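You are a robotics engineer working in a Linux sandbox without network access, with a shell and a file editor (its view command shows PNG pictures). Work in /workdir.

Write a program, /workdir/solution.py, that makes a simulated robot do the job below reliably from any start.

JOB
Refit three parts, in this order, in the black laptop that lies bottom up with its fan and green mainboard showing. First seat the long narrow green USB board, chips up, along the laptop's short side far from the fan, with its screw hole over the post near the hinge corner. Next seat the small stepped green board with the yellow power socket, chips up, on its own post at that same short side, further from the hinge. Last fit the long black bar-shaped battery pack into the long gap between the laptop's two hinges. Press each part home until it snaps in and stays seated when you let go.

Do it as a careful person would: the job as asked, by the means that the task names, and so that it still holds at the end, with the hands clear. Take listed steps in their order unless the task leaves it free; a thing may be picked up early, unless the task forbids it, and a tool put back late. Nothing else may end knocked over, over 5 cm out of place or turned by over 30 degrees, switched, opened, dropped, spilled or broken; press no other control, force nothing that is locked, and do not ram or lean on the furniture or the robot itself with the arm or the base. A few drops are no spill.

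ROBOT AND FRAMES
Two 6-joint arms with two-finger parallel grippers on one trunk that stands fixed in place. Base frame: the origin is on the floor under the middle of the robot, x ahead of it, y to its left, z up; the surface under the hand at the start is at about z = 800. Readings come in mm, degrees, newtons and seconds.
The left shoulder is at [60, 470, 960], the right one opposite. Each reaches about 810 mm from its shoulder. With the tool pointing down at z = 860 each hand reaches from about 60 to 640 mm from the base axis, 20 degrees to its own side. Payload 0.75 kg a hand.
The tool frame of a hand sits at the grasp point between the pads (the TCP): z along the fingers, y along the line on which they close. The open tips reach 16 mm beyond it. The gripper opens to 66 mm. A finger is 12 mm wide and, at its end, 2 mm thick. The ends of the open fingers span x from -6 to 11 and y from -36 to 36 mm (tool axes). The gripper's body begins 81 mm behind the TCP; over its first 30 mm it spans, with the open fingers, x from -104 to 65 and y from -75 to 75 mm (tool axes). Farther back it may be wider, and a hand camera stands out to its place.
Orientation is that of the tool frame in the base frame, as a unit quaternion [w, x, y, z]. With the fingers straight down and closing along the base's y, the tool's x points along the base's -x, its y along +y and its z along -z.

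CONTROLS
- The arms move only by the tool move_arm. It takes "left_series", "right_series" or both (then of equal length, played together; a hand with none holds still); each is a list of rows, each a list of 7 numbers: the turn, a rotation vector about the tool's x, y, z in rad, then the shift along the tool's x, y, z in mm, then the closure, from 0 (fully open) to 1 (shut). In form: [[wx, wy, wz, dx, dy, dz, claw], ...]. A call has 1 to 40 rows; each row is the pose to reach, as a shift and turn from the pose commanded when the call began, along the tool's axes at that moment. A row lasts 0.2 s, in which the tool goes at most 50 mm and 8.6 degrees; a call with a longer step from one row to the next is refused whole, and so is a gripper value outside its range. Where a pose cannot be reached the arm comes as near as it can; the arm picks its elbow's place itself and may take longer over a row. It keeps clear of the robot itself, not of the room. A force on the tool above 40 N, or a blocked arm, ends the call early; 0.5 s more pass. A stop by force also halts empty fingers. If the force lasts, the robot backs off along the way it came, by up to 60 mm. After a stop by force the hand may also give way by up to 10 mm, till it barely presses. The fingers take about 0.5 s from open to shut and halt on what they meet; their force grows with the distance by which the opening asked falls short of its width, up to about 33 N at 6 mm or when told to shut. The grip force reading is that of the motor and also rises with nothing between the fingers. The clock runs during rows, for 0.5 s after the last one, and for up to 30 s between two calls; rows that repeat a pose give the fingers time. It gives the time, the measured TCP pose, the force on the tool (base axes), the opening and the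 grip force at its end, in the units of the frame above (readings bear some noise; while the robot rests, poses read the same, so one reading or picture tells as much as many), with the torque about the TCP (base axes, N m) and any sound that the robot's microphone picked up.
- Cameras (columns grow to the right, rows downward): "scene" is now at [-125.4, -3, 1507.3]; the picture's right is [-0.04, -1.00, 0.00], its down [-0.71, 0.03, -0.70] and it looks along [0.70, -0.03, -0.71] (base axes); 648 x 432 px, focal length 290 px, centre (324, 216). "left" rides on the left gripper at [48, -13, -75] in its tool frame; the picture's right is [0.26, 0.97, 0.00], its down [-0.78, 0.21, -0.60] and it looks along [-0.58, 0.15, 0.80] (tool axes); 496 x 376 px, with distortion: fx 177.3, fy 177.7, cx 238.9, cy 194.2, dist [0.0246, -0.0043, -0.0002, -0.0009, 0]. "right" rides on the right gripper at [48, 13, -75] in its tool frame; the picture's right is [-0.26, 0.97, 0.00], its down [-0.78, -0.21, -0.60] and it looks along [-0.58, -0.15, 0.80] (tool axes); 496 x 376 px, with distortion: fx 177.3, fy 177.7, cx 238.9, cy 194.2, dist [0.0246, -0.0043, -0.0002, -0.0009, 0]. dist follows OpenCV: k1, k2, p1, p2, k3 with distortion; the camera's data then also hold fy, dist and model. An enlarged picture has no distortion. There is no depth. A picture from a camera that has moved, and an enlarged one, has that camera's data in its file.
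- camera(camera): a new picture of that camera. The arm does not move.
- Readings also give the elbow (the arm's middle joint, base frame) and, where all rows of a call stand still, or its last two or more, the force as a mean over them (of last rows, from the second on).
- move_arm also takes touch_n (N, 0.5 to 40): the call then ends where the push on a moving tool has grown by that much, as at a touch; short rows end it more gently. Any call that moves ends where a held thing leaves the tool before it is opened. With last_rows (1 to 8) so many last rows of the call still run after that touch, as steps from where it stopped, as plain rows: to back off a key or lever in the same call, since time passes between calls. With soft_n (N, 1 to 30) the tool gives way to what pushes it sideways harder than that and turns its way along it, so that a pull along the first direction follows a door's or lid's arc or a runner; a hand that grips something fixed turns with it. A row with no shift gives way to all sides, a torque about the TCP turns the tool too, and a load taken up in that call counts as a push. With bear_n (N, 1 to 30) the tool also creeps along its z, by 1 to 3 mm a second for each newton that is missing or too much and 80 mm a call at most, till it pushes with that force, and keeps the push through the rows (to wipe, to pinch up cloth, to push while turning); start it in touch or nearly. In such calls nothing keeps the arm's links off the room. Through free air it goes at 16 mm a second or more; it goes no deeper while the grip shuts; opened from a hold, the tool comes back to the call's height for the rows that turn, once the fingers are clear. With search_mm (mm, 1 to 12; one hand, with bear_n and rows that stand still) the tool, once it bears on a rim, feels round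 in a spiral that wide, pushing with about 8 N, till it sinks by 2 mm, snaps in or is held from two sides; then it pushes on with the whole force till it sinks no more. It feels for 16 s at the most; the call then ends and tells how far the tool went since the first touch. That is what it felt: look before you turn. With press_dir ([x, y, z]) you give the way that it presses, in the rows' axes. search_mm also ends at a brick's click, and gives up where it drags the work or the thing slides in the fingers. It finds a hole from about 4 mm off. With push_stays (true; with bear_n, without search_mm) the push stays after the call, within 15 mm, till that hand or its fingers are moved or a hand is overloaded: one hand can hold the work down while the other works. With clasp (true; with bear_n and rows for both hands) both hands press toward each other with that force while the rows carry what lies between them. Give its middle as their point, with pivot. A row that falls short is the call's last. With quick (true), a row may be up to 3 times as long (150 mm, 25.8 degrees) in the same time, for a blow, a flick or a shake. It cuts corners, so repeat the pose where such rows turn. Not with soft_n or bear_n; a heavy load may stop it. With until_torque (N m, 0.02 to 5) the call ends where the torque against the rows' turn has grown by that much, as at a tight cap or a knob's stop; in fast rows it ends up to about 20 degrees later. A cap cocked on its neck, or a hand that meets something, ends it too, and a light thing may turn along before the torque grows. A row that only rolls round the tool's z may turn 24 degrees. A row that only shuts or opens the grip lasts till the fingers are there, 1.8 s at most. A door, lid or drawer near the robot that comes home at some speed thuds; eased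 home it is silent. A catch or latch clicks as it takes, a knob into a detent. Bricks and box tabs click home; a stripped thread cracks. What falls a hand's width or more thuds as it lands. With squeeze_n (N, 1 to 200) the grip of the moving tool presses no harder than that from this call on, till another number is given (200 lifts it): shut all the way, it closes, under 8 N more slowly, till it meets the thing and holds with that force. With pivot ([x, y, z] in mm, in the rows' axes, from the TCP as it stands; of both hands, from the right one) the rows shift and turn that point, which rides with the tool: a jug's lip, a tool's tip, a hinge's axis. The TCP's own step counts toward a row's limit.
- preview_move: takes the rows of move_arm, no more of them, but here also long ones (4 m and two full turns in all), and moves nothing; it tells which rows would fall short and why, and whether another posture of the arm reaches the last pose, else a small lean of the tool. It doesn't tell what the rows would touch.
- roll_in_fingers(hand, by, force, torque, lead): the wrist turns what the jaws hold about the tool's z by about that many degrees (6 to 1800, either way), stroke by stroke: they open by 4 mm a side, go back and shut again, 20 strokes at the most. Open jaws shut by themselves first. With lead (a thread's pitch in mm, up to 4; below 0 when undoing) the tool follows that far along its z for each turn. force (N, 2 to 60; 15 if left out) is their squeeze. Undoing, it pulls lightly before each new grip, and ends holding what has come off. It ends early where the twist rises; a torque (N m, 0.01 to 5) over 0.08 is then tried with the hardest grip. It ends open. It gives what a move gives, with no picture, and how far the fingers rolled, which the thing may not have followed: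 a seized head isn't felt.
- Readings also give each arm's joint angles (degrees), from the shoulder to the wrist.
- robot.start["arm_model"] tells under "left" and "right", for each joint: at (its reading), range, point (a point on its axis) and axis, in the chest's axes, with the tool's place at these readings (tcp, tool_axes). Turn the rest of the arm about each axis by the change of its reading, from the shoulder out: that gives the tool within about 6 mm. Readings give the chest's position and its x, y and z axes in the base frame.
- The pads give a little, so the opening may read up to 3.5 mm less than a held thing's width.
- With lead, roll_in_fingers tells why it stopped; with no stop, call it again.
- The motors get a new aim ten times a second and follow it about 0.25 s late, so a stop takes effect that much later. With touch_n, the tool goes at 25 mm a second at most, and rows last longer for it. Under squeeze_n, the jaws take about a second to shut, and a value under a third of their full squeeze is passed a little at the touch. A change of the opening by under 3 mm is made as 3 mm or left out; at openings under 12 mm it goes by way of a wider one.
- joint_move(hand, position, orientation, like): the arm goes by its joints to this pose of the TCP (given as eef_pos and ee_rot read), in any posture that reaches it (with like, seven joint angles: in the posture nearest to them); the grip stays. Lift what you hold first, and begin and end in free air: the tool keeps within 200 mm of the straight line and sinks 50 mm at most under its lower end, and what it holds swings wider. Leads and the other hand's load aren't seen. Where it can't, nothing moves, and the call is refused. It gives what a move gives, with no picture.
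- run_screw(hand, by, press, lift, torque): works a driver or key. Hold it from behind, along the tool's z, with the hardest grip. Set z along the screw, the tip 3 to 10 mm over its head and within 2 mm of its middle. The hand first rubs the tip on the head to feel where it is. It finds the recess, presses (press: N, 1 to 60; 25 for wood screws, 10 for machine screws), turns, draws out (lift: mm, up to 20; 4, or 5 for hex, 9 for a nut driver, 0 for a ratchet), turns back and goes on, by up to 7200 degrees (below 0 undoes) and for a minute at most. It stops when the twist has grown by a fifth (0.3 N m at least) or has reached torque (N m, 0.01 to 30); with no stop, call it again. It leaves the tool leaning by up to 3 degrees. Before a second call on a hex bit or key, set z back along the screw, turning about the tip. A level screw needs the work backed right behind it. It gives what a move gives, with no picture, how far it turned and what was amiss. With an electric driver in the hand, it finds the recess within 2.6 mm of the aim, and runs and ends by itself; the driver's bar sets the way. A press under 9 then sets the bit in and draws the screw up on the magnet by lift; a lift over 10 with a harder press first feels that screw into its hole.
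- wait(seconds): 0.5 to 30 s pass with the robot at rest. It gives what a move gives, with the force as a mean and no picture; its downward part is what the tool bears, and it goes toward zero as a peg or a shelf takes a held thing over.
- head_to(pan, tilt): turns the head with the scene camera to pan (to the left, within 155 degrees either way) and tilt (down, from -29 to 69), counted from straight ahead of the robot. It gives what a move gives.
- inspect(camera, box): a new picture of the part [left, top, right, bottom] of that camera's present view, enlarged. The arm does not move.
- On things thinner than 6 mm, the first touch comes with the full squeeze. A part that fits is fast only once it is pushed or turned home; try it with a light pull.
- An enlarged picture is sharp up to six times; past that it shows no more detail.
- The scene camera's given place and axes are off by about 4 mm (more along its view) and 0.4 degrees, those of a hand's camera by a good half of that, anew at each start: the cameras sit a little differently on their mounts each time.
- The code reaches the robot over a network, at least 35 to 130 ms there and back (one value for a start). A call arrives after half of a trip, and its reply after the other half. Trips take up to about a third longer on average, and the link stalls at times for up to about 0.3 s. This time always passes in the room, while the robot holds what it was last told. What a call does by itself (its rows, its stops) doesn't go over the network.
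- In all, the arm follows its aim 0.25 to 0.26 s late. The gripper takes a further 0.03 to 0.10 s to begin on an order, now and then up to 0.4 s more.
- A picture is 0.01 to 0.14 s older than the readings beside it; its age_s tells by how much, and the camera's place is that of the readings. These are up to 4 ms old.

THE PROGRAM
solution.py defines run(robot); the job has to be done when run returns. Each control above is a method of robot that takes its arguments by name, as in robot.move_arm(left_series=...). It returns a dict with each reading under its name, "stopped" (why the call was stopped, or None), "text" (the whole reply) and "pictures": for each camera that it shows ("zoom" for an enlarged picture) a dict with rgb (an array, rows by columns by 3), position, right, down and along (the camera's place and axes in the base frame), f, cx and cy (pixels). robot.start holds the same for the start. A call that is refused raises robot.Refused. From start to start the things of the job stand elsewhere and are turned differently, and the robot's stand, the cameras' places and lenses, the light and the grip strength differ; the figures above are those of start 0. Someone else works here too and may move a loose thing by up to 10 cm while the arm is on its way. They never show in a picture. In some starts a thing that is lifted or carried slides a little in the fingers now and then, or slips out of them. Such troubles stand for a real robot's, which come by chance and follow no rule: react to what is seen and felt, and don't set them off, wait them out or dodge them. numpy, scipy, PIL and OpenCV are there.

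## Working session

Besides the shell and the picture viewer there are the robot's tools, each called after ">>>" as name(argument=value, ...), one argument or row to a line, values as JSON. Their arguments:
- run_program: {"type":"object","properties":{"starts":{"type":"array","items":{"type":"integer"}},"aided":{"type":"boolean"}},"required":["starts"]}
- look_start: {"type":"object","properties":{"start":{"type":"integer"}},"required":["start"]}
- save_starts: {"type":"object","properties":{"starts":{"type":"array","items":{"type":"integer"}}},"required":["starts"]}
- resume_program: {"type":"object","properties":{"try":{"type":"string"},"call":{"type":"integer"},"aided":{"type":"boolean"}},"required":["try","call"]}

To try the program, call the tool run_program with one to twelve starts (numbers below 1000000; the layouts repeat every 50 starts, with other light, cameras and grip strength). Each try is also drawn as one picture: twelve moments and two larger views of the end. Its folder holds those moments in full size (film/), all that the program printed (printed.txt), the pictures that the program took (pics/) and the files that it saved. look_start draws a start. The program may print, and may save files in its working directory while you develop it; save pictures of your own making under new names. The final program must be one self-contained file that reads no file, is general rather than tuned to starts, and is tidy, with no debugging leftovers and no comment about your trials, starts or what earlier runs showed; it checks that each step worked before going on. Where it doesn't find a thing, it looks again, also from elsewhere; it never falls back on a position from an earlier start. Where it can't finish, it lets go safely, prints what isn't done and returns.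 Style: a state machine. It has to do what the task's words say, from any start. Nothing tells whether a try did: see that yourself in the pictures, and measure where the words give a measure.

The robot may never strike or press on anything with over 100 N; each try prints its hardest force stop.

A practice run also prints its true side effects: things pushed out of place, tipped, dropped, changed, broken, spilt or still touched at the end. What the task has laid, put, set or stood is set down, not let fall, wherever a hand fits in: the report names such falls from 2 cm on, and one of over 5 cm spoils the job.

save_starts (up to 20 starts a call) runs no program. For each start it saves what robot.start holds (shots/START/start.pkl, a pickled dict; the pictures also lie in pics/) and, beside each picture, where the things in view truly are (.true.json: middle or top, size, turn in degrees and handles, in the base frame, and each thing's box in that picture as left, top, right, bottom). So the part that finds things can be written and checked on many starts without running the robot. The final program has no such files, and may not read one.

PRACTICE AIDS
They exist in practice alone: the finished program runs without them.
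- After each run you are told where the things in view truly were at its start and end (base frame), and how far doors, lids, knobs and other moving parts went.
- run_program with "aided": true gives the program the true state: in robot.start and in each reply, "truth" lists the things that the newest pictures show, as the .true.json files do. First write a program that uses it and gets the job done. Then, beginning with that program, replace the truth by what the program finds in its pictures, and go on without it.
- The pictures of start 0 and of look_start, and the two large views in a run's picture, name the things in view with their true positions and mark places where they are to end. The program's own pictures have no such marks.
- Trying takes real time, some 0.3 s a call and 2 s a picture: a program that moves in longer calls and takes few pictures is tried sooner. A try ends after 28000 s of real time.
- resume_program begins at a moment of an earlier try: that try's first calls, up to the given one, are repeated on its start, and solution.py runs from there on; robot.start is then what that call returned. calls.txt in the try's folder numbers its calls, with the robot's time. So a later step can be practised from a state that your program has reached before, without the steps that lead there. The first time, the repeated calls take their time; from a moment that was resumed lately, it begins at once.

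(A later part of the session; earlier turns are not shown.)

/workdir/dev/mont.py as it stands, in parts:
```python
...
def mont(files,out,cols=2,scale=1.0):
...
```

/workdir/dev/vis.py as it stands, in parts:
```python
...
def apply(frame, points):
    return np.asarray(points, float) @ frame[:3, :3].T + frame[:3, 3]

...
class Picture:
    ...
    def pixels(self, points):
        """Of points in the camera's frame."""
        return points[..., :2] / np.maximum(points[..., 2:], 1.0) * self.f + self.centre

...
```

```bash
cd /workdir && cat src/d_arm.py src/x_debug.py
```

```text
class Arm:
    """One arm: kinematics, moves that lead the joints' friction, and the hand's camera."""

    JOINTS = [0, 1, 3, 4, 5, 6]
    FRICTION = np.radians([0.12, 1.25, 0.4, 0.15, 0.2, 0.1])
    TREMOR = np.radians([0.08, 0.2, 0.25, 0.25, 0.2, 0.25])
    WEIGHTS = np.array([1, 1, 1, 200, 200, 200.0])

    def __init__(self, robot, side):
        self.robot, self.side = robot, side
        start = robot.start
        model, chest = start["arm_model"][side], np.array(start["chest position"])
        self.zero, self.limits = np.radians(model["at"])[self.JOINTS], np.radians(model["range"])[self.JOINTS]
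        self.pivots = np.array(model["point"])[self.JOINTS] + chest
        self.axes = np.array(model["axis"])[self.JOINTS]
        self.axes /= np.linalg.norm(self.axes, axis=1)[:, None]
        self.home = pose(model["tcp"] + chest, Rotation.from_matrix(np.transpose(model["tool_axes"])).as_matrix())
        self.note(start)
        self.aim, self.closure = self.joints.copy(), 0.0
        self.band = np.c_[np.zeros(6), self.FRICTION]
        self.doubt = np.array([np.diag([0.02, 0.25 * friction]) ** 2 for friction in self.FRICTION])
        self.lens = start["pictures"][side]
        self.eye = inv(self.pose) @ Picture(self.lens).camera

    def forward(self, joints):
        frame, pivots, axes = np.eye(4), [], []
        for pivot, axis, turn in zip(self.pivots, self.axes, rot(self.axes * (joints - self.zero)[:, None])):
            pivots.append(apply(frame, pivot))
            axes.append(frame[:3, :3] @ axis)
            frame = frame @ pose(pivot - turn @ pivot, turn)
        frame = frame @ self.home
        return frame, np.vstack([np.cross(axes, frame[:3, 3] - np.array(pivots)).T, np.transpose(axes)])

    def solve(self, target, joints, rounds=40):
        """Joint angles for a tool pose, and how far they miss it."""
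        for _ in range(rounds):
            frame, jacobian = self.forward(joints)
            miss = np.r_[target[:3, 3] - frame[:3, 3], rotvec(target @ inv(frame))] * self.WEIGHTS
            if np.abs(miss).max() < 0.01:
                break
            jacobian *= self.WEIGHTS[:, None]
            step = np.linalg.solve(jacobian.T @ jacobian + np.eye(6) * (1 + 0.05 * miss @ miss), jacobian.T @ miss)
            joints = np.clip(joints + step, *self.limits.T)
        return joints, np.linalg.norm(miss)

    def note(self, reply):
        self.reply = reply
        self.opening = reply[self.side + "_grip_width"]
        joints = np.radians(reply[self.side + "_joint angles"])[self.JOINTS]
        frame, jacobian = self.forward(joints)
        self.joints = joints + np.linalg.pinv(jacobian[:3]) @ (reply[self.side + "_eef_pos"] - frame[:3, 3])
        self.pose = self.forward(self.joints)[0]

    def send(self, aims, rest=1, **options):
        """Command a series of joint angles."""
        poses = [self.forward(self.aim)[0]]
        for aim in aims:
            last, target = poses[-1], self.forward(aim)[0]
            step = inv(last) @ target
            count = int(max(np.linalg.norm(step[:3, 3]) / 45, angle(step) / 8)) + 1
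            poses += [blend(last, target, (k + 1) / count) for k in range(count)]
        poses += poses[-1:] * rest
        for first in range(0, len(poses) - 1, 40):
            steps = [inv(poses[first]) @ target for target in poses[first + 1:first + 41]]
            rows = [[*map(float, rotvec(step)), *map(float, step[:3, 3]), float(self.closure)] for step in steps]
            self.note(self.robot.move_arm(**{self.side + "_series": rows}, **options))
            if self.reply["stopped"]:
                self.aim = self.joints.copy()
                self.doubt[:, 0, 0] += (0.5 * self.FRICTION) ** 2
                return False
        self.aim = aims[-1]
        return True

    def follow(self, path, learn=True, **options):
        """Lead the joints along a series of angles, each by its friction band."""
        before, turned, way, aims = self.joints, self.joints, np.zeros(6), []
        for joints in path:
            moving = np.abs(joints - turned) > self.TREMOR / 4
            way, turned = np.where(moving, np.sign(joints - turned), way), np.where(moving, joints, turned)
            aims.append(joints + self.band[:, 0] + way * self.band[:, 1])
        if not self.send(aims, **options):
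            return False
        if learn:
            self.learn(before, way)
        return True

    def learn(self, before, way):
        """Update each joint's band (middle, half width) from how far it trails its command."""
        travel = self.joints - before
        self.doubt[:, 0, 0] += (0.05 * np.abs(travel).max()) ** 2 + (self.TREMOR / 3) ** 2
        for k, (band, doubt) in enumerate(zip(self.band, self.doubt)):
            row = np.array([1, way[k]])
            surprise = self.aim[k] - self.joints[k] - row @ band
            if way[k] and (abs(travel[k]) > 0.001 or surprise * way[k] > 0):
                gain = doubt @ row / (row @ doubt @ row + self.TREMOR[k] ** 2)
                band += gain * surprise
                doubt -= np.outer(gain, row @ doubt)
        self.band[:, 1] = np.clip(self.band[:, 1], 0.4 * self.FRICTION, 2 * self.FRICTION)

    def move(self, target, step=30.0, **options):
        """Go straight to a tool pose."""
        change = inv(self.pose) @ target
        count = int(max(np.linalg.norm(change[:3, 3]) / step, angle(change) / min(7, step))) + 1
        path = [self.joints]
        for k in range(count):
            joints, miss = self.solve(blend(self.pose, target, (k + 1) / count), path[-1])
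            if miss > 1:
                raise Trouble("out of reach")
            path.append(joints)
        return self.follow(path[1:], **options)

    def posture(self, target):
        """Elbow-up joint angles for a tool pose, or None."""
        x, y = target[:2, 3] - self.pivots[1, :2]
        waist = np.arctan2(y, x) * self.axes[0, 2]
        for roll in (0, -2.2, 2.2):
            joints, miss = self.solve(target, np.array([waist, 0.6, 1.3, 0, 1.1, roll]), 120)
            if miss < 1 and joints[4] > 0:
                return joints

    def swing(self, target):
        """Go through free air to a far or much turned tool pose."""
        goal = self.posture(target)
        if goal is None:
            raise Trouble("out of reach")
        count = int(np.max(np.abs(goal - self.joints) / np.radians([4, 4, 4, 7, 7, 7]))) + 1
        return self.follow(np.linspace(self.joints, goal, count + 1)[1:])

    def nudge(self, target, **options):
        """A small step toward a tool pose that leaves alone the joints that would gain little."""
        weights = np.array([1, 1, 0.6, 50, 50, 50])
        jacobian = self.forward(self.joints)[1] * weights[:, None]
        miss = np.r_[target[:3, 3] - self.pose[:3, 3], rotvec(target @ inv(self.pose))] * weights
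        best = (np.inf, None)
        for choice in range(64):
            used = np.array([choice >> k & 1 for k in range(6)])
            part = jacobian * used
            step = np.linalg.solve(part.T @ part + 100 * np.eye(6), part.T @ miss)
            cost = np.sum((miss - part @ step) ** 2) + 0.25 * np.sum((part * self.TREMOR) ** 2)
            best = min(best, (cost, step), key=lambda entry: entry[0])
        return self.follow([self.joints + best[1]], **options)

    def settle(self, target, across=0.5, height=1.5, tries=8):
        for count in range(tries):
            miss = target[:3, 3] - self.pose[:3, 3]
            if np.hypot(*miss[:2]) < across and abs(miss[2]) < height and angle(inv(self.pose) @ target) < 0.8:
                break
            if np.linalg.norm(miss) > 5:
                self.move(target, step=10)
            else:
                self.nudge(target)
        return count

    def grip(self, opening, rest=4, **options):
        self.closure = 1 - opening / 66
        self.send([self.aim], rest, **options)

    def look(self, point, zoom):
        """An enlarged picture round a point of the base frame, the fingers masked."""
        lens = self.lens
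        rows, columns = lens["rgb"].shape[:2]
        x, y, z = apply(inv(self.pose @ self.eye), point)
        half = np.array([columns, rows]) / zoom / 2
        middle = np.array([x, y]) / max(z, 1) * lens["f"] + (lens["cx"], lens["cy"])
        middle = np.clip(middle, half, (columns, rows) - half)
        box = [int(v) for v in (*(middle - half), *(middle + half))]
        picture = Picture(self.robot.inspect(camera=self.side, box=box)["pictures"]["zoom"])
        picture.camera = self.pose @ self.eye
        return picture

    def mask(self, picture):
        for hull in FINGER_HULLS:
            for side in (1, -1):
                picture.hide(apply(inv(self.eye), (np.array(hull) + (0, self.opening / 2, 0)) * (1, side, 1)))
        return picture

    def calibrate(self):
        """Find where the camera sits relative to the fingertips."""
        picture = self.look(apply(self.pose, (2.5, 0, 14)), 2.2)
        nominal = inv(self.eye)
        fit = refine(picture, Fingers(self.opening), nominal, nominal, (3, 3, 3, 0.1, 0.1, 0.1), (24, 18, 12, 8, 5, 3, 2))
        if fit.share > 0.6:
            self.eye = inv(fit.place)
        return fit


class Trouble(Exception):
    pass


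import pickle, time
np.set_printoptions(suppress=True, precision=2, linewidth=200)
LOG=[]
def draw(picture, model, place, im=None, k=1, colour=None):
    if im is None: im = cv2.resize((255*(picture.rgb/255)**.7*(.6+.4*picture.mask[...,None])).astype(np.uint8), None, fx=k, fy=k, interpolation=cv2.INTER_CUBIC)
    f = edges(picture, model, place, 2)
    if f is None: return im
    seen, targets, across, strength = f
    px = picture.pixels(apply(place, model.points[seen])); miss = np.linalg.norm(targets - px, axis=1)
    for p, m, s in zip(px, miss, strength):
        u,v=np.round((p+.5)*k-.5).astype(int)
        im[max(v-(k>1),0):v+1,max(u-(k>1),0):u+1]=colour or ((0,255,255) if m<1 and s>.05 else (255,0,0))
    return im
def six(T): return np.r_[T[:3,3],np.degrees(rotvec(T))].round(2)
def keep(tag,picture,fits):
    im=None
    for m,f in fits: im=draw(picture,m,f.place,im)
    if im is None: im=picture.rgb.copy()
    cv2.putText(im,f'{len(LOG)} {tag}',(4,14),0,.45,(255,0,255),1)
    cv2.imwrite(f'v{len(LOG):03d}.jpg',im[...,::-1],[1,92]); LOG.append(tag)
_note=Arm.note
def _n(self,reply):
    _note(self,reply)
    o=[l for l in reply['text'].split('\n') if not l.startswith(('left_','chest ','head pan','right_','t:','right joints','left joints','stops so'))]
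    if o: print('   !!',reply['t'],o,[k for k in reply if not k.startswith(('left','right','chest','head ')) and k not in('t','text','pictures','stopped','truth')])
Arm.note=_n
```

```bash
cd /workdir && cat src/exp1.py; ls dev runs; cat dev/fitmodel.py; cat dev/vis.py
```

```text
LAPTOP, USB, JACK = Model(LAPTOP_SHAPES, 2), Model(USB_SHAPES, 1), Model(JACK_SHAPES, .7)
TOE = pose((-2.5, 0, 16))
KP=np.array([100,230,230,70,80,20])
def hand(x, y, z, lean, roll=0):
    return pose((x, y, z)) @ tilt(roll, -lean) @ tilt(180, 0) @ inv(TOE)
def locate(pic, model, guess, span=0, spread=(8,8,8,4,4,4)):
    place = inv(pic.camera) @ guess
    fits=[]
    if not span:
        fits=[refine(pic, model, place, place, spread)]
    if not fits or fits[0].share<.5:
        fits+=[refine(pic, model, p, p, spread, (10,8,6,4,3,2,2)) for s,p in search(pic, model, place, span or 8, (-6,-3,0,3,6), 1.0 if model is LAPTOP else .6)]
    return max(fits,key=lambda f:f.share)
PARTS=dict(usb=dict(model=USB,name='usb board',off=(-23,9,0),grasp=(-9,-19.4,1.7),open=23,seat=flat(-78.15,-142.35,12.5),box=(-33,80,-28,9),press=(28,-10,1)),
  jack=dict(model=JACK,name='power jack board',off=(17.5,10,0),grasp=(-32,-13.7,.3),open=30,seat=flat(40.75,-143.85,10.1),box=(-40,5,-25,5),press=(-24,-11,5.3)))
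def run(robot):
    L,R=Arm(robot,'left'),Arm(robot,'right')
    T={t['name']:t for t in robot.start['truth']}
    lap=flat(*T['opened laptop']['centre'][:2],800,T['opened laptop']['yaw']+90)
    L.swing(flat(430,380,1040,180)@tilt(180,0)@tilt(0,-55))
    R.swing(flat(430,-330,1040,180)@tilt(180,0)@tilt(0,-55)); R.calibrate()
    R.swing(hand(400,-170,950,35))
    for P in (PARTS['usb'],PARTS['jack']):
        M=P['model']; seat=P['seat']; g=hand(*P['grasp'],35); W=flat(*T[P['name']]['centre'][:2],800)@pose(P['off']); b=P['box']
        def see(tag,span=0,zoom=1.8):
            nonlocal W
            pic=R.mask(R.look(apply(W,M.centre),zoom)); f=locate(pic,M,W,span); W=pic.camera@f.place; keep(tag,pic,[(M,f)])
            e=inv(W)@R.pose@inv(g); print(tag,'%.2f'%f.share,six(e),R.opening); return e
        R.move(W@pose((0,0,50))@g); R.grip(P['open']); see('hi',25,1.6)
        for z in (18,6):
            R.settle(W@pose((0,0,z))@g); e=see('z')
        for i in range(8):
            R.nudge(W@pose((0,0,max(e[2,3]-3,-.7)))@g); e=see('dn')
            if e[2,3]<.7: break
        R.grip(0,6,squeeze_n=200); see('shut'); held=inv(R.pose)@W
        R.move(pose((0,0,45))@R.pose,step=8)
        def both(tag,span=0,zoom=1.5,free=False):
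            nonlocal lap,held,W
            if not free: W=R.pose@held
            pic=R.mask(R.look(apply(W,M.centre+(0,15,0)),zoom)); f=locate(pic,M,W,0,(2,2,1,1,1,2)); held=R.eye@f.place; W=R.pose@held
            pic.hide(apply(f.place,[(x,y,z) for x in b[:2] for y in b[2:] for z in (0,5)]))
            fl=locate(pic,LAPTOP,lap,span); lap=pic.camera@fl.place; keep(tag,pic,[(M,f),(LAPTOP,fl)])
            e=inv(lap@seat)@W
            print(tag,'%.2f %.2f'%(f.share,fl.share),six(e),'toe',apply(inv(lap@seat)@R.pose,TOE[:3,3]).round(1),R.reply['right_wrist_force'],R.opening)
            return e
        R.move(lap@seat@pose((0,0,35))@inv(held)); both('hover',25,1.2)
        for z in (15,6):
            R.settle(lap@seat@pose((0,0,z))@inv(held)); e=both('z%d'%z)
        for i in range(8):
            R.nudge(lap@seat@pose((0,0,max(e[2,3]-3,-1.)))@inv(held)); e=both('dn')
            if e[2,3]<1.2 and np.hypot(*e[:2,3])<.7: break
        R.grip(R.opening+6); both('open',free=True)
        R.move(pose((0,0,20))@R.pose,step=8); both('rest',free=True); R.grip(0)
        x,y,z=P['press']
        R.settle(lap@seat@hand(x,y,z+7,35)); both('over',free=True)
        for dz in (3,0,-2,-4):
            R.nudge(lap@seat@hand(x,y,z+dz,35),rest=2)
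            if R.reply['right_mean force'][2]>9: break
        base=R.aim.copy(); J=R.forward(R.joints)[1][:3]/1000
        for F in (5,10,16,22):
            ok=R.send([base+J.T@(-F*lap[:3,2])/KP],8); both('F%d'%F,free=True)
            if not ok: break
        R.move(pose((0,0,20))@R.pose,step=8); R.grip(P['open']); both('end',free=True)
        R.settle(W@pose((0,0,5))@g); both('re',free=True); R.nudge(W@pose((0,0,.5))@g); R.grip(0,6,squeeze_n=8); both('shut',free=True)
        R.move(pose((0,0,4))@R.pose,step=2); both('pull',free=True)
        R.nudge(lap@seat@inv(held)); R.grip(P['open']); R.move(pose((0,0,45))@R.pose,step=8)
dev:
ba.pkl
ba.py
batposes.pkl
fitmodel.py
kin.py
lib0.py
lib1.py
m.pkl
mont.py
plot.py
recon.py
sfm.py
shapes.py
shapes0.py
shapes1.pkl
sw_470.pkl
sw_555.pkl
sw_bat.pkl
sw_bay.pkl
sw_right.pkl
t1.py
t10.py
t11.py
t12.py
t13.py
t14.py
t15.py
t16.py
t17.py
t2.py
t3.py
t4.py
t5.py
t6.py
t7.py
t8.py
t9.py
vis.py

runs:
002_start1
003_start0
004_start5
005_start5
006_start5
007_start5
008_start5
009_start5
010_start5
011_start5
012_start5
013_start5
014_start5
014_start7
015_start5
import sys; sys.path.insert(0,'/workdir/dev')
from vis import *
def fitmodel(shapes,spacing,obs,iters=(4,3,2.5,2,2),camsig=(.3,.15),verbose=True,faint=.1,lock=()):
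    """obs: list of [Picture, place]; joint fit of shape numbers and places"""
    shapes=[list(s) for s in shapes]; orig=[np.array(s[2:],float) for s in shapes]; P0=[o[1].copy() for o in obs]
    off=np.cumsum([0]+[len(o) for o in orig]); n=off[-1]; N=n+6*len(obs)
    for reach in iters:
        m=Model(shapes,spacing); D=np.zeros((len(m.points),3,max(len(o) for o in orig)))
        for k,s in enumerate(shapes):
            idx=m.owner==k; D[idx,2,0]=1
            for a in range(len(s)-3):
                v=np.array(s[3:],float);v[a]+=1e-3
                D[idx,:2,a+1]=(trace(s[0],v,spacing,m.counts[k])[0]-m.points[idx,:2])/1e-3
        H=np.zeros((N,N));g=np.zeros(N);stat=np.zeros((len(shapes),3))
        for i,(pic,M) in enumerate(obs):
            sl=slice(n+6*i,n+6*i+6); cs=camsig[i] if isinstance(camsig,list) else camsig
            st=1/np.r_[[cs[0]]*3,[np.radians(cs[1])]*3]**2*3
            piv=pose(m.centre);b=inv(M@piv)@P0[i]@piv;H[sl,sl]+=np.diag(st);g[sl]+=st*np.r_[b[:3,3],rotvec(b)]
            f=edges(pic,m,M,reach)
            if f is None: continue
            seen,t,ac,s=f;p=apply(M,m.points[seen]);miss=((t-pic.pixels(p))*ac).sum(1)
            pull=(np.c_[ac,-(ac*p[:,:2]).sum(1)/p[:,2]]*pic.f/p[:,2:])@M[:3,:3]
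            tr=s**2/(s**2+faint**2);w=tr/(1+(miss/(reach/2.5))**2)**2
            J=np.zeros((len(seen),n+6));J[:,n:]=np.c_[pull,np.cross(m.points[seen]-m.centre,pull)]
            dj=np.einsum('ni,nia->na',pull,D[seen])
            for r,k in enumerate(m.owner[seen]): J[r,off[k]:off[k+1]]=dj[r,:len(orig[k])]
            ix=np.r_[np.arange(n),np.arange(sl.start,sl.stop)]
            H[np.ix_(ix,ix)]+=J.T*w@J;g[ix]+=J.T@(w*miss)
            np.add.at(stat,m.owner[seen],np.c_[np.ones(len(seen)),tr*(abs(miss)<1),w*miss**2])
        cur=np.concatenate([s[2:] for s in shapes]);k0=np.full(n,4.);k0[off[:-1]]=1.5
        for k in lock:k0[off[k]:off[k+1]]=1e5
        H[:n,:n]+=np.diag(k0);g[:n]+=k0*(np.concatenate(orig)-cur)
        d=np.linalg.solve(H,g)
        for k,s in enumerate(shapes): s[2:]=list(cur[off[k]:off[k+1]]+d[off[k]:off[k+1]])
        for i,o in enumerate(obs):
            x=d[n+6*i:n+6*i+6];o[1]=o[1]@piv@pose(x[:3],rot(x[3:]))@inv(piv)
    if verbose:
        for s,t,o in zip(shapes,stat,orig): print(s[:2],[round(float(x),2) for x in s[2:]],'n',int(t[0]),'ok %.2f rms %.2f'%(t[1]/max(t[0],1),np.sqrt(t[2]/max(t[1],1))))
    return [tuple(s[:2])+tuple(round(float(x),2) for x in s[2:]) for s in shapes]
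if __name__=='__main__':
    import recon,shapes0,pickle
    pics=[Picture(e['pic']) for e in recon.log];out={}
    for nm,F,sp,cs in [('LAPTOP',recon.TLAP,1.2,(.2,.1)),('USB',recon.TUSB,1.,(.3,.2)),('JACK',recon.TJACK,.7,(.6,.4))]:
        obs=[[p,inv(C)@F] for p,C in zip(pics,recon.CS)]
        m=Model(getattr(shapes0,nm),sp);obs=[o for o in obs if o[0].shows(o[0].pixels(apply(o[1],m.points))).mean()>(.1 if nm=='LAPTOP' else .5)]
        print(nm,len(obs));out[nm]=fitmodel(getattr(shapes0,nm),sp,obs,camsig=cs)
        print(np.round([refine(p,Model(out[nm],sp),M,M,[5,5,5,5,5,5]).share for p,M in obs],2))
    pickle.dump(out,open('dev/shapes1.pkl','wb'))
import cv2
import numpy as np
from scipy.spatial.transform import Rotation

def rot(vector):
    return Rotation.from_rotvec(vector).as_matrix()

def rotvec(matrix):
    return Rotation.from_matrix(matrix[:3, :3]).as_rotvec()

def pose(position=(0, 0, 0), turn=np.eye(3)):
    result = np.eye(4)
    result[:3, :3], result[:3, 3] = turn, position
    return result

def flat(x, y, z, yaw=0.0):
    return pose((x, y, z), rot((0, 0, np.radians(yaw))))

def apply(frame, points):
    return np.asarray(points, float) @ frame[:3, :3].T + frame[:3, 3]

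inv = np.linalg.inv
TONES = {"light": (0, 1), "dark": (0, -1), "either": (0, 0), "green": (1, 1), "warm": (2, 1)}

def trace(kind, numbers, spacing, count=None):
    """Points and outward normals along the border of a flat shape."""
    if kind == "disc":
        x, y, radius = numbers
        n = count[0] if count else max(8, int(2 * np.pi * radius / spacing))
        angle = np.arange(n) * 2 * np.pi / n
        normals = np.c_[np.cos(angle), np.sin(angle)]
        return normals * radius + (x, y), normals, [n]
    if kind == "box":
        x0, x1, y0, y1 = numbers
        numbers = (x0, y0, x1, y0, x1, y1, x0, y1)
    corners = np.reshape(numbers, (-1, 2)).astype(float)
    if kind != "path":
        corners = np.vstack([corners, corners[0]])
    points, normals, ns = [], [], []
    for k, (a, b) in enumerate(zip(corners, corners[1:])):
        length = np.linalg.norm(b - a)
        n = count[k] if count else max(1, round(length / spacing))
        points.append(a + np.outer((np.arange(n) + 1) / (n + 1), b - a))
        normals.append(np.tile(np.array([b[1] - a[1], a[0] - b[0]]) / length, (n, 1)))
        ns.append(n)
    return np.vstack(points), np.vstack(normals), ns

class Model:
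    def __init__(self, shapes, spacing):
        rows = []; self.owner = []; self.counts = []
        for k, (kind, tone, z, *numbers) in enumerate(shapes):
            points, normals, ns = trace(kind, numbers, spacing)
            rows += [(*p, z, *n, 0, *TONES[tone]) for p, n in zip(points, normals)]
            self.owner += [k] * len(points); self.counts.append(ns)
        rows = np.array(rows); self.owner = np.array(self.owner)
        self.points, self.normals = rows[:, :3], rows[:, 3:6]
        self.tangents = np.cross((0, 0, 1), self.normals)
        self.channel, self.sign = rows[:, 6].astype(int), rows[:, 7]
        self.centre = self.points.mean(axis=0)

class Picture:
    def __init__(self, data):
        self.camera = pose(data["position"], Rotation.from_matrix(np.array([data["right"], data["down"], data["along"]]).T).as_matrix())
        self.f, self.centre = data["f"], np.array([data["cx"], data["cy"]]) - 0.5
        self.rgb = data["rgb"]
        red, green, blue = cv2.split(cv2.GaussianBlur(self.rgb.astype(np.float32), (0, 0), 0.6))
        grey = 0.3 * red + 0.55 * green + 0.15 * blue + 15
        self.planes = cv2.merge([grey, 2.5 * (green - red), red - blue])
        self.mask = np.ones(grey.shape, np.uint8)
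        self.mask[:3] = self.mask[-3:] = self.mask[:, :3] = self.mask[:, -3:] = 0

    def pixels(self, points):
        """Of points in the camera's frame."""
        return points[..., :2] / np.maximum(points[..., 2:], 1.0) * self.f + self.centre

    def hide(self, points):
        hull = cv2.convexHull(np.clip(self.pixels(points), -2e4, 2e4).astype(np.int32))
        cv2.fillConvexPoly(self.mask, hull, 0)

    def shows(self, pixels):
        u, v = np.round(pixels).astype(int).T
        rows, columns = self.mask.shape
        return self.mask[np.clip(v, 0, rows - 1), np.clip(u, 0, columns - 1)] > 0

def edges(picture, model, place, reach):
    """Look across each visible model edge for the picture's edge. place: model in camera frame."""
    points = apply(place, model.points)
    pixels = picture.pixels(points)
    seen = np.flatnonzero(picture.shows(pixels) & (points[:, 2] > 20))
    if len(seen) < 10:
        return None
    points, pixels = points[seen], pixels[seen]
    along = picture.pixels(points + 0.1 * model.tangents[seen] @ place[:3, :3].T) - pixels
    along /= np.linalg.norm(along, axis=1)[:, None]
    across = np.c_[-along[:, 1], along[:, 0]]
    steps = np.arange(-np.ceil(reach) - 2, np.ceil(reach) + 2.01, 0.5)
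    profile = 0
    for shift in (-0.8, 0, 0.8):
        grid = ((pixels + shift * along)[:, None] + steps[:, None] * across[:, None]).astype(np.float32)
        profile = profile + cv2.remap(picture.planes, grid, None, cv2.INTER_LINEAR, borderMode=cv2.BORDER_REPLICATE) / 3
    index = np.arange(len(seen))
    channel, sign = model.channel[seen], model.sign[seen, None]
    level = profile[..., 0].mean(axis=1, keepdims=True)
    profile = profile[index, :, channel] / level
    slope = (profile[:, :-4] + profile[:, 1:-3] - profile[:, 3:-1] - profile[:, 4:]) / 2
    slope = np.where(sign == 0, np.abs(slope), slope * sign)
    steps = steps[3:-3]
    left, middle, right = slope[:, :-2], slope[:, 1:-1], slope[:, 2:]
    merit = np.where((middle >= left) & (middle > right) & (middle > 0), np.sqrt(np.abs(middle)), 0) * np.exp(-(steps / reach) ** 2)
    best = merit.argmax(axis=1)
    a, b, c = left[index, best], middle[index, best], right[index, best]
    offset = steps[best] + 0.25 * np.clip((c - a) / np.maximum(2 * b - a - c, 1e-6), -1, 1)
    strength = np.where(merit[index, best] > 0, b, 0)
    return seen, pixels + offset[:, None] * across, across, strength

class Fit:
    def __init__(self, place, share, count, information):
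        self.place, self.share, self.count, self.information = place, share, count, information

def refine(picture, model, place, prior, spread, reaches=(6, 4, 3, 2, 2), faint=0.1):
    """Six-degree pose from edges; held loosely to prior (spread: mm and degrees in the model's axes)."""
    stiffness = 1 / np.r_[spread[:3], np.radians(spread[3:])] ** 2
    pivot = pose(model.centre)
    for reach in reaches:
        found = edges(picture, model, place, reach)
        if found is None:
            return Fit(place, 0, 0, np.diag(stiffness))
        seen, targets, across, strength = found
        trust = strength ** 2 / (strength ** 2 + faint ** 2)
        for scale in (reach / 2, reach / 3, reach / 4):
            points = apply(place, model.points[seen])
            miss = ((targets - picture.pixels(points)) * across).sum(axis=1)
            pull = np.c_[across, -(across * points[:, :2]).sum(axis=1) / points[:, 2]] * picture.f / points[:, 2:]
            pull = pull @ place[:3, :3]
            jacobian = np.c_[pull, np.cross(model.points[seen] - model.centre, pull)]
            weight = trust / (1 + (miss / scale) ** 2) ** 2 / (2 * scale) ** 2
            back = inv(place @ pivot) @ prior @ pivot
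            information = jacobian.T * weight @ jacobian + np.diag(stiffness)
            step = np.linalg.solve(information, jacobian.T @ (weight * miss) + stiffness * np.r_[back[:3, 3], rotvec(back)])
            place = place @ pivot @ pose(step[:3], rot(step[3:])) @ inv(pivot)
    good = trust * (np.abs(miss) < 1.0)
    return Fit(place, good.mean(), good.sum(), information)

def search(picture, model, place, span, yaws, grain, keep=3, floor=0.06):
    """Best shifts within span (mm) and turns among yaws (degrees) in the model's plane."""
    plane = place @ pose(model.centre)
    half = int((span + np.abs(model.points - model.centre).max() * 1.42) / grain) + 4
    grid = np.array([[grain, 0, -half * grain], [0, grain, -half * grain], [0, 0, 0], [0, 0, 1]])
    lens = np.array([[picture.f, 0, picture.centre[0]], [0, picture.f, picture.centre[1]], [0, 0, 1]])
    warp = lens @ (plane @ grid)[:3]
    size, flags = (2 * half + 1,) * 2, cv2.INTER_LINEAR | cv2.WARP_INVERSE_MAP
    blur = max(0.3, 0.45 * grain * picture.f / max(plane[2, 3], 60))
    top = cv2.warpPerspective(cv2.GaussianBlur(picture.planes, (0, 0), blur), warp, size, flags=flags, borderMode=cv2.BORDER_REPLICATE)
    valid = cv2.warpPerspective(picture.mask, warp, size, flags=cv2.WARP_INVERSE_MAP)
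    column, row = np.meshgrid(*[np.arange(size[0])] * 2)
    valid = cv2.erode(valid * (warp[2, 0] * column + warp[2, 1] * row + warp[2, 2] > 20), np.ones((3, 3), np.uint8))
    level = 8 * cv2.blur(top[..., 0], (5, 5))[..., None]
    dx, dy = cv2.Sobel(top, cv2.CV_32F, 1, 0) / level, cv2.Sobel(top, cv2.CV_32F, 0, 1) / level
    scale = valid[..., None] / np.sqrt(dx * dx + dy * dy + floor ** 2)
    dx, dy = dx * scale, dy * scale
    reach = int(span / grain)
    eye = inv(plane)[:3, 3]
    cache, results = {}, []
    for yaw in yaws:
        turn = flat(0, 0, 0, yaw)
        points, normals = apply(turn, model.points - model.centre), apply(turn, model.normals)
        points = eye + (points - eye) * eye[2] / (eye[2] - points[:, 2:])
        cells = np.clip(np.round(points[:, :2] / grain).astype(int) + half - reach, 0, 2 * (half - reach))
        sectors = np.round(np.arctan2(normals[:, 1], normals[:, 0]) * 8 / np.pi).astype(int) % 16
        total = np.zeros((2 * reach + 1,) * 2, np.float32)
        for (u, v), sector, channel, sign in zip(cells, sectors, model.channel, model.sign):
            key = (sector, channel, sign)
            if key not in cache:
                match = -(dx[..., channel] * np.cos(sector * np.pi / 8) + dy[..., channel] * np.sin(sector * np.pi / 8))
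                match = np.maximum(match * sign if sign else np.abs(match), 0) ** 3
                match = cv2.dilate(match.astype(np.float32), np.ones((3, 3), np.uint8)) * 0.5 + 0.5 * match
                cache[key] = (match - cv2.blur(match, (15, 15)) * 0.7).astype(np.float32)
            total += cache[key][v:v + 2 * reach + 1, u:u + 2 * reach + 1]
        for _ in range(keep):
            _, score, _, (u, v) = cv2.minMaxLoc(total)
            results.append((score / len(cells), (u - reach) * grain, (v - reach) * grain, yaw))
            cv2.circle(total, (u, v), 4, -1e3, -1)
    best = []
    for score, x, y, yaw in sorted(results, reverse=True):
        if all(np.hypot(x - b[1], y - b[2]) > 4 * grain or abs((yaw - b[3] + 180) % 360 - 180) > 20 for b in best):
            best.append((score, x, y, yaw))
            if len(best) == keep: break
    return [(score, plane @ flat(x, y, 0, yaw) @ pose(-model.centre)) for score, x, y, yaw in best]

def draw(picture, model, place, im=None, k=2, colour=None):
    if im is None: im = cv2.resize((255*(picture.rgb/255)**.7*(.5+.5*picture.mask[...,None])).astype(np.uint8), None, fx=k, fy=k, interpolation=cv2.INTER_CUBIC)
    f = edges(picture, model, place, 2)
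    if f is None: return im
    seen, targets, across, strength = f
    px = picture.pixels(apply(place, model.points[seen])); miss = np.linalg.norm(targets - px, axis=1)
    for p, m, s in zip(px, miss, strength):
        u,v=np.round((p+.5)*k-.5).astype(int)
        im[max(v-(k>1),0):v+1,max(u-(k>1),0):u+1]=colour or ((0,255,255) if m<1 and s>.05 else (255,0,0))
    return im

class Wire:
    def __init__(self, lines, spacing=0.6):
        P=[];T=[]
        for a,b in lines:
            a,b=np.array(a,float),np.array(b,float);L=np.linalg.norm(b-a);n=24
            P.append(a+np.outer((np.arange(n)+1)/(n+1),b-a));T.append(np.tile((b-a)/L,(n,1)))
        self.points,self.tangents=np.vstack(P),np.vstack(T);self.normals=self.tangents
        self.channel=np.zeros(len(self.points),int);self.sign=-np.ones(len(self.points));self.centre=self.points.mean(axis=0)
```

View /workdir/start0/pics/000_scene.png

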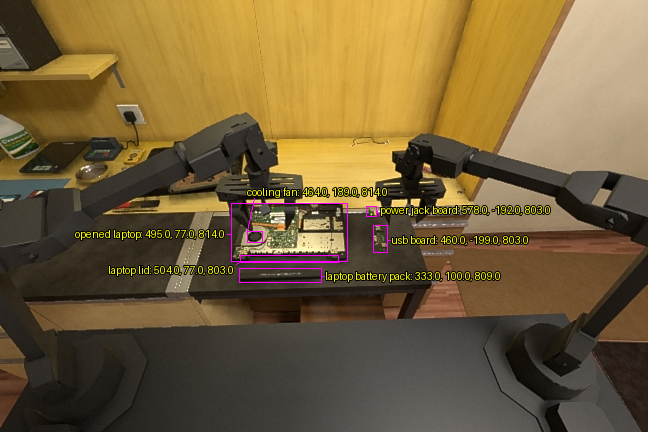

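```bash
cd /workdir && cat dev/mont.py dev/t12.py; ls shots/5 shots/5/pics runs/015_start5 | head -60; python3 - <<'E'
import pickle
b=pickle.load(open('dev/batposes.pkl','rb'))
print(len(b))
for p,M in b:
    print(type(p), p.keys() if hasattr(p,'keys') else '', M[:3,3].round(1), p['f'] if hasattr(p,'keys') else '')
E
cat shots/5/pics/000_scene.true.json
```

```text
import sys
from PIL import Image, ImageDraw
def mont(files,out,cols=2,scale=1.0):
    ims=[Image.open(f).convert('RGB') if isinstance(f,str) else Image.fromarray(f) for f in files]
    ims=[i.resize((int(i.width*scale),int(i.height*scale)),Image.LANCZOS) for i in ims]
    w=max(i.width for i in ims);h=max(i.height for i in ims)
    W=Image.new('RGB',(w*cols,h*((len(ims)+cols-1)//cols)))
    for k,i in enumerate(ims):
        W.paste(i,((k%cols)*w,(k//cols)*h))
        if isinstance(files[k],str): ImageDraw.Draw(W).text(((k%cols)*w+3,(k//cols)*h+3),'/'.join(files[k].split('/')[-3:]),fill=(255,0,255))
    W.save(out)
if __name__=='__main__':
    mont(sys.argv[3:],'/workdir/pics/m.png',int(sys.argv[1]),float(sys.argv[2]))
import pickle,sys,json,glob,numpy as np
sys.path.insert(0,'dev')
from lib1 import *
def truth(s):
    T={}
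    for f in glob.glob(f'shots/{s}/pics/*.true.json'):
        d=json.load(open(f)); d=d if isinstance(d,list) else d.get('things',d)
        for t in d: T[t['name']]=t
    return T
if __name__=='__main__':
  for s in range(20):
    st=pickle.load(open(f'shots/{s}/start.pkl','rb'));T=truth(s);k=Kin(st,'right')
    L=T['opened laptop'];TL=T_(rv([0,0,np.radians(L['yaw']+90)]),[*L['centre'][:2],800])
    out=[]
    for nm,p in (('usb',[-87,-160,14]),('jack',[11,-160,12])):
        for lean in (30,35,40,45,50):
            R=down(180,lean,0);X=TL@T_(R,np.array(p)-16*R[:,2]+[0,0,15])
            q,e=k.ik(X,np.radians([45,40,70,-30,50,-100]),200)
            out.append('%3d'%np.degrees(q[2]) if e<1 else '  -')
        out.append('|')
    print(s,L['centre'][:2],L['yaw']+90,' '.join(out),np.degrees(q).round(), round(np.hypot(*(X[:2,3]-[60,-470]))))
runs/015_start5:
calls.txt
film
film.png
pics
printed.txt
solution.py
v000.jpg
v001.jpg
v002.jpg
v003.jpg
v004.jpg
v005.jpg
v006.jpg
v007.jpg
v008.jpg
v009.jpg
v010.jpg
v011.jpg
v012.jpg
v013.jpg
v014.jpg
v015.jpg
v016.jpg
v017.jpg
v018.jpg
v019.jpg
v020.jpg
v021.jpg
v022.jpg
v023.jpg
v024.jpg
v025.jpg
v026.jpg
v027.jpg
v028.jpg
v029.jpg
v030.jpg
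v031.jpg
v032.jpg
v033.jpg
v034.jpg
v035.jpg
v036.jpg
v037.jpg
v038.jpg
v039.jpg
v040.jpg
v041.jpg
v042.jpg
v043.jpg
v044.jpg
v045.jpg
v046.jpg
v047.jpg
v048.jpg
v049.jpg
v050.jpg
v051.jpg
v052.jpg
10
<class 'dict'> dict_keys(['position', 'right', 'down', 'along', 'f', 'cx', 'cy', 'age_s', 'rgb']) [  8.6 -81.8 188.1] 288.5
<class 'dict'> dict_keys(['position', 'right', 'down', 'along', 'f', 'cx', 'cy', 'age_s', 'rgb']) [ -7.5 -27.2 170.3] 288.4
<class 'dict'> dict_keys(['position', 'right', 'down', 'along', 'f', 'cx', 'cy', 'age_s', 'rgb']) [  9.  -58.5 142.4] 288.4
<class 'dict'> dict_keys(['position', 'right', 'down', 'along', 'f', 'cx', 'cy', 'age_s', 'rgb']) [  2.9 -49.4 152.1] 288.5
<class 'dict'> dict_keys(['position', 'right', 'down', 'along', 'f', 'cx', 'cy', 'age_s', 'rgb']) [  5.8 -55.2 148.4] 288.5
<class 'dict'> dict_keys(['position', 'right', 'down', 'along', 'f', 'cx', 'cy', 'age_s', 'rgb']) [ 49.5 -30.9 166.9] 288.5
<class 'dict'> dict_keys(['position', 'right', 'down', 'along', 'f', 'cx', 'cy', 'age_s', 'rgb']) [  4.5 -39.7 150.4] 288.4
<class 'dict'> dict_keys(['position', 'right', 'down', 'along', 'f', 'cx', 'cy', 'age_s', 'rgb']) [ 63.  -66.7 139.3] 288.3
<class 'dict'> dict_keys(['position', 'right', 'down', 'along', 'f', 'cx', 'cy', 'age_s', 'rgb']) [  3.8 -37.7 126.9] 288.4
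<class 'dict'> dict_keys(['position', 'right', 'down', 'along', 'f', 'cx', 'cy', 'age_s', 'rgb']) [  1.6 -32.5 115.4] 288.3
{"time_s": 0.0, "things": [{"name": "opened laptop", "centre": [461.0, 73.0, 814.0], "size": [340.0, 236.0, 14.0], "yaw": -101.0, "tilt": 0, "foot_top_z": [807.0, 821.0], "box": [194, 169, 333, 243]}, {"name": "laptop battery pack", "centre": [283.0, 150.0, 809.0], "size": [226.0, 35.0, 18.0], "yaw": -90.0, "tilt": 0, "foot_top_z": [800.0, 818.0], "box": [187, 257, 285, 277]}, {"name": "usb board", "centre": [410.0, -149.0, 803.0], "size": [34.0, 110.0, 6.0], "yaw": -90.0, "tilt": 0, "foot_top_z": [800.0, 806.0], "box": [345, 197, 361, 229]}, {"name": "cooling fan", "centre": [449.0, 189.0, 814.0], "moves": "turns", "axis": [0.0, 0.0, 1.0], "pivot": [449.0, 189.0, 814.0], "now": -0.0, "shut_open": [0.0, 360.0], "box": [216, 203, 233, 216]}, {"name": "laptop lid", "centre": [469.0, 71.0, 803.0], "handles": [[577.0, 51.0, 803.0]], "moves": "turns", "axis": [0.19, 0.98, 0.0], "pivot": [352.0, 94.0, 806.0], "now": -0.0, "shut_open": [0.0, 135.0], "box": [206, 180, 333, 244]}, {"name": "power jack board", "centre": [529.0, -142.0, 803.0], "size": [28.0, 43.0, 7.0], "yaw": -90.0, "tilt": 0, "foot_top_z": [800.0, 807.0], "box": [337, 175, 348, 186]}, {"name": "clock battery", "centre": [543.0, 224.0, 819.0], "size": [29.0, 21.0, 4.0], "yaw": -101.0, "tilt": 0, "foot_top_z": [817.0, 821.0], "box": [209, 181, 219, 187]}, {"name": "wireless card", "centre": [612.0, -298.0, 801.0], "size": [27.0, 30.0, 3.0], "yaw": -78.0, "tilt": 0, "foot_top_z": [800.0, 803.0]}]}
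```

```bash
cd /workdir && cat > dev/t18.py <<'E'
import sys,pickle; sys.path.insert(0,'dev')
from vis import *
from mont import mont
b=pickle.load(open('dev/batposes.pkl','rb'))
ims=[(255*(p['rgb']/255)**.6).astype(np.uint8) for p,M in b]
mont(ims[:9],'pics/m.png',3,1.0)
# rectified top view
def rect(p,M,z,x0,x1,y0,y1,g):
    P=Picture(p); ys=np.arange(y1,y0,-g); xs=np.arange(x1,x0,-g)
    Y,X=np.meshgrid(ys,xs); px=P.pixels(apply(M,np.stack([X,Y,np.full_like(X,z)],-1))).astype(np.float32)
    return (255*(cv2.remap(p['rgb'],px,None,cv2.INTER_CUBIC)/255)**.6).astype(np.uint8)
cv2.imwrite('pics/m2.png',np.vstack([rect(p,M,18,-16,32,-120,120,.17) for p,M in b[5:]])[...,::-1])
E
python3 dev/t18.py
```

```text
(no output)
```

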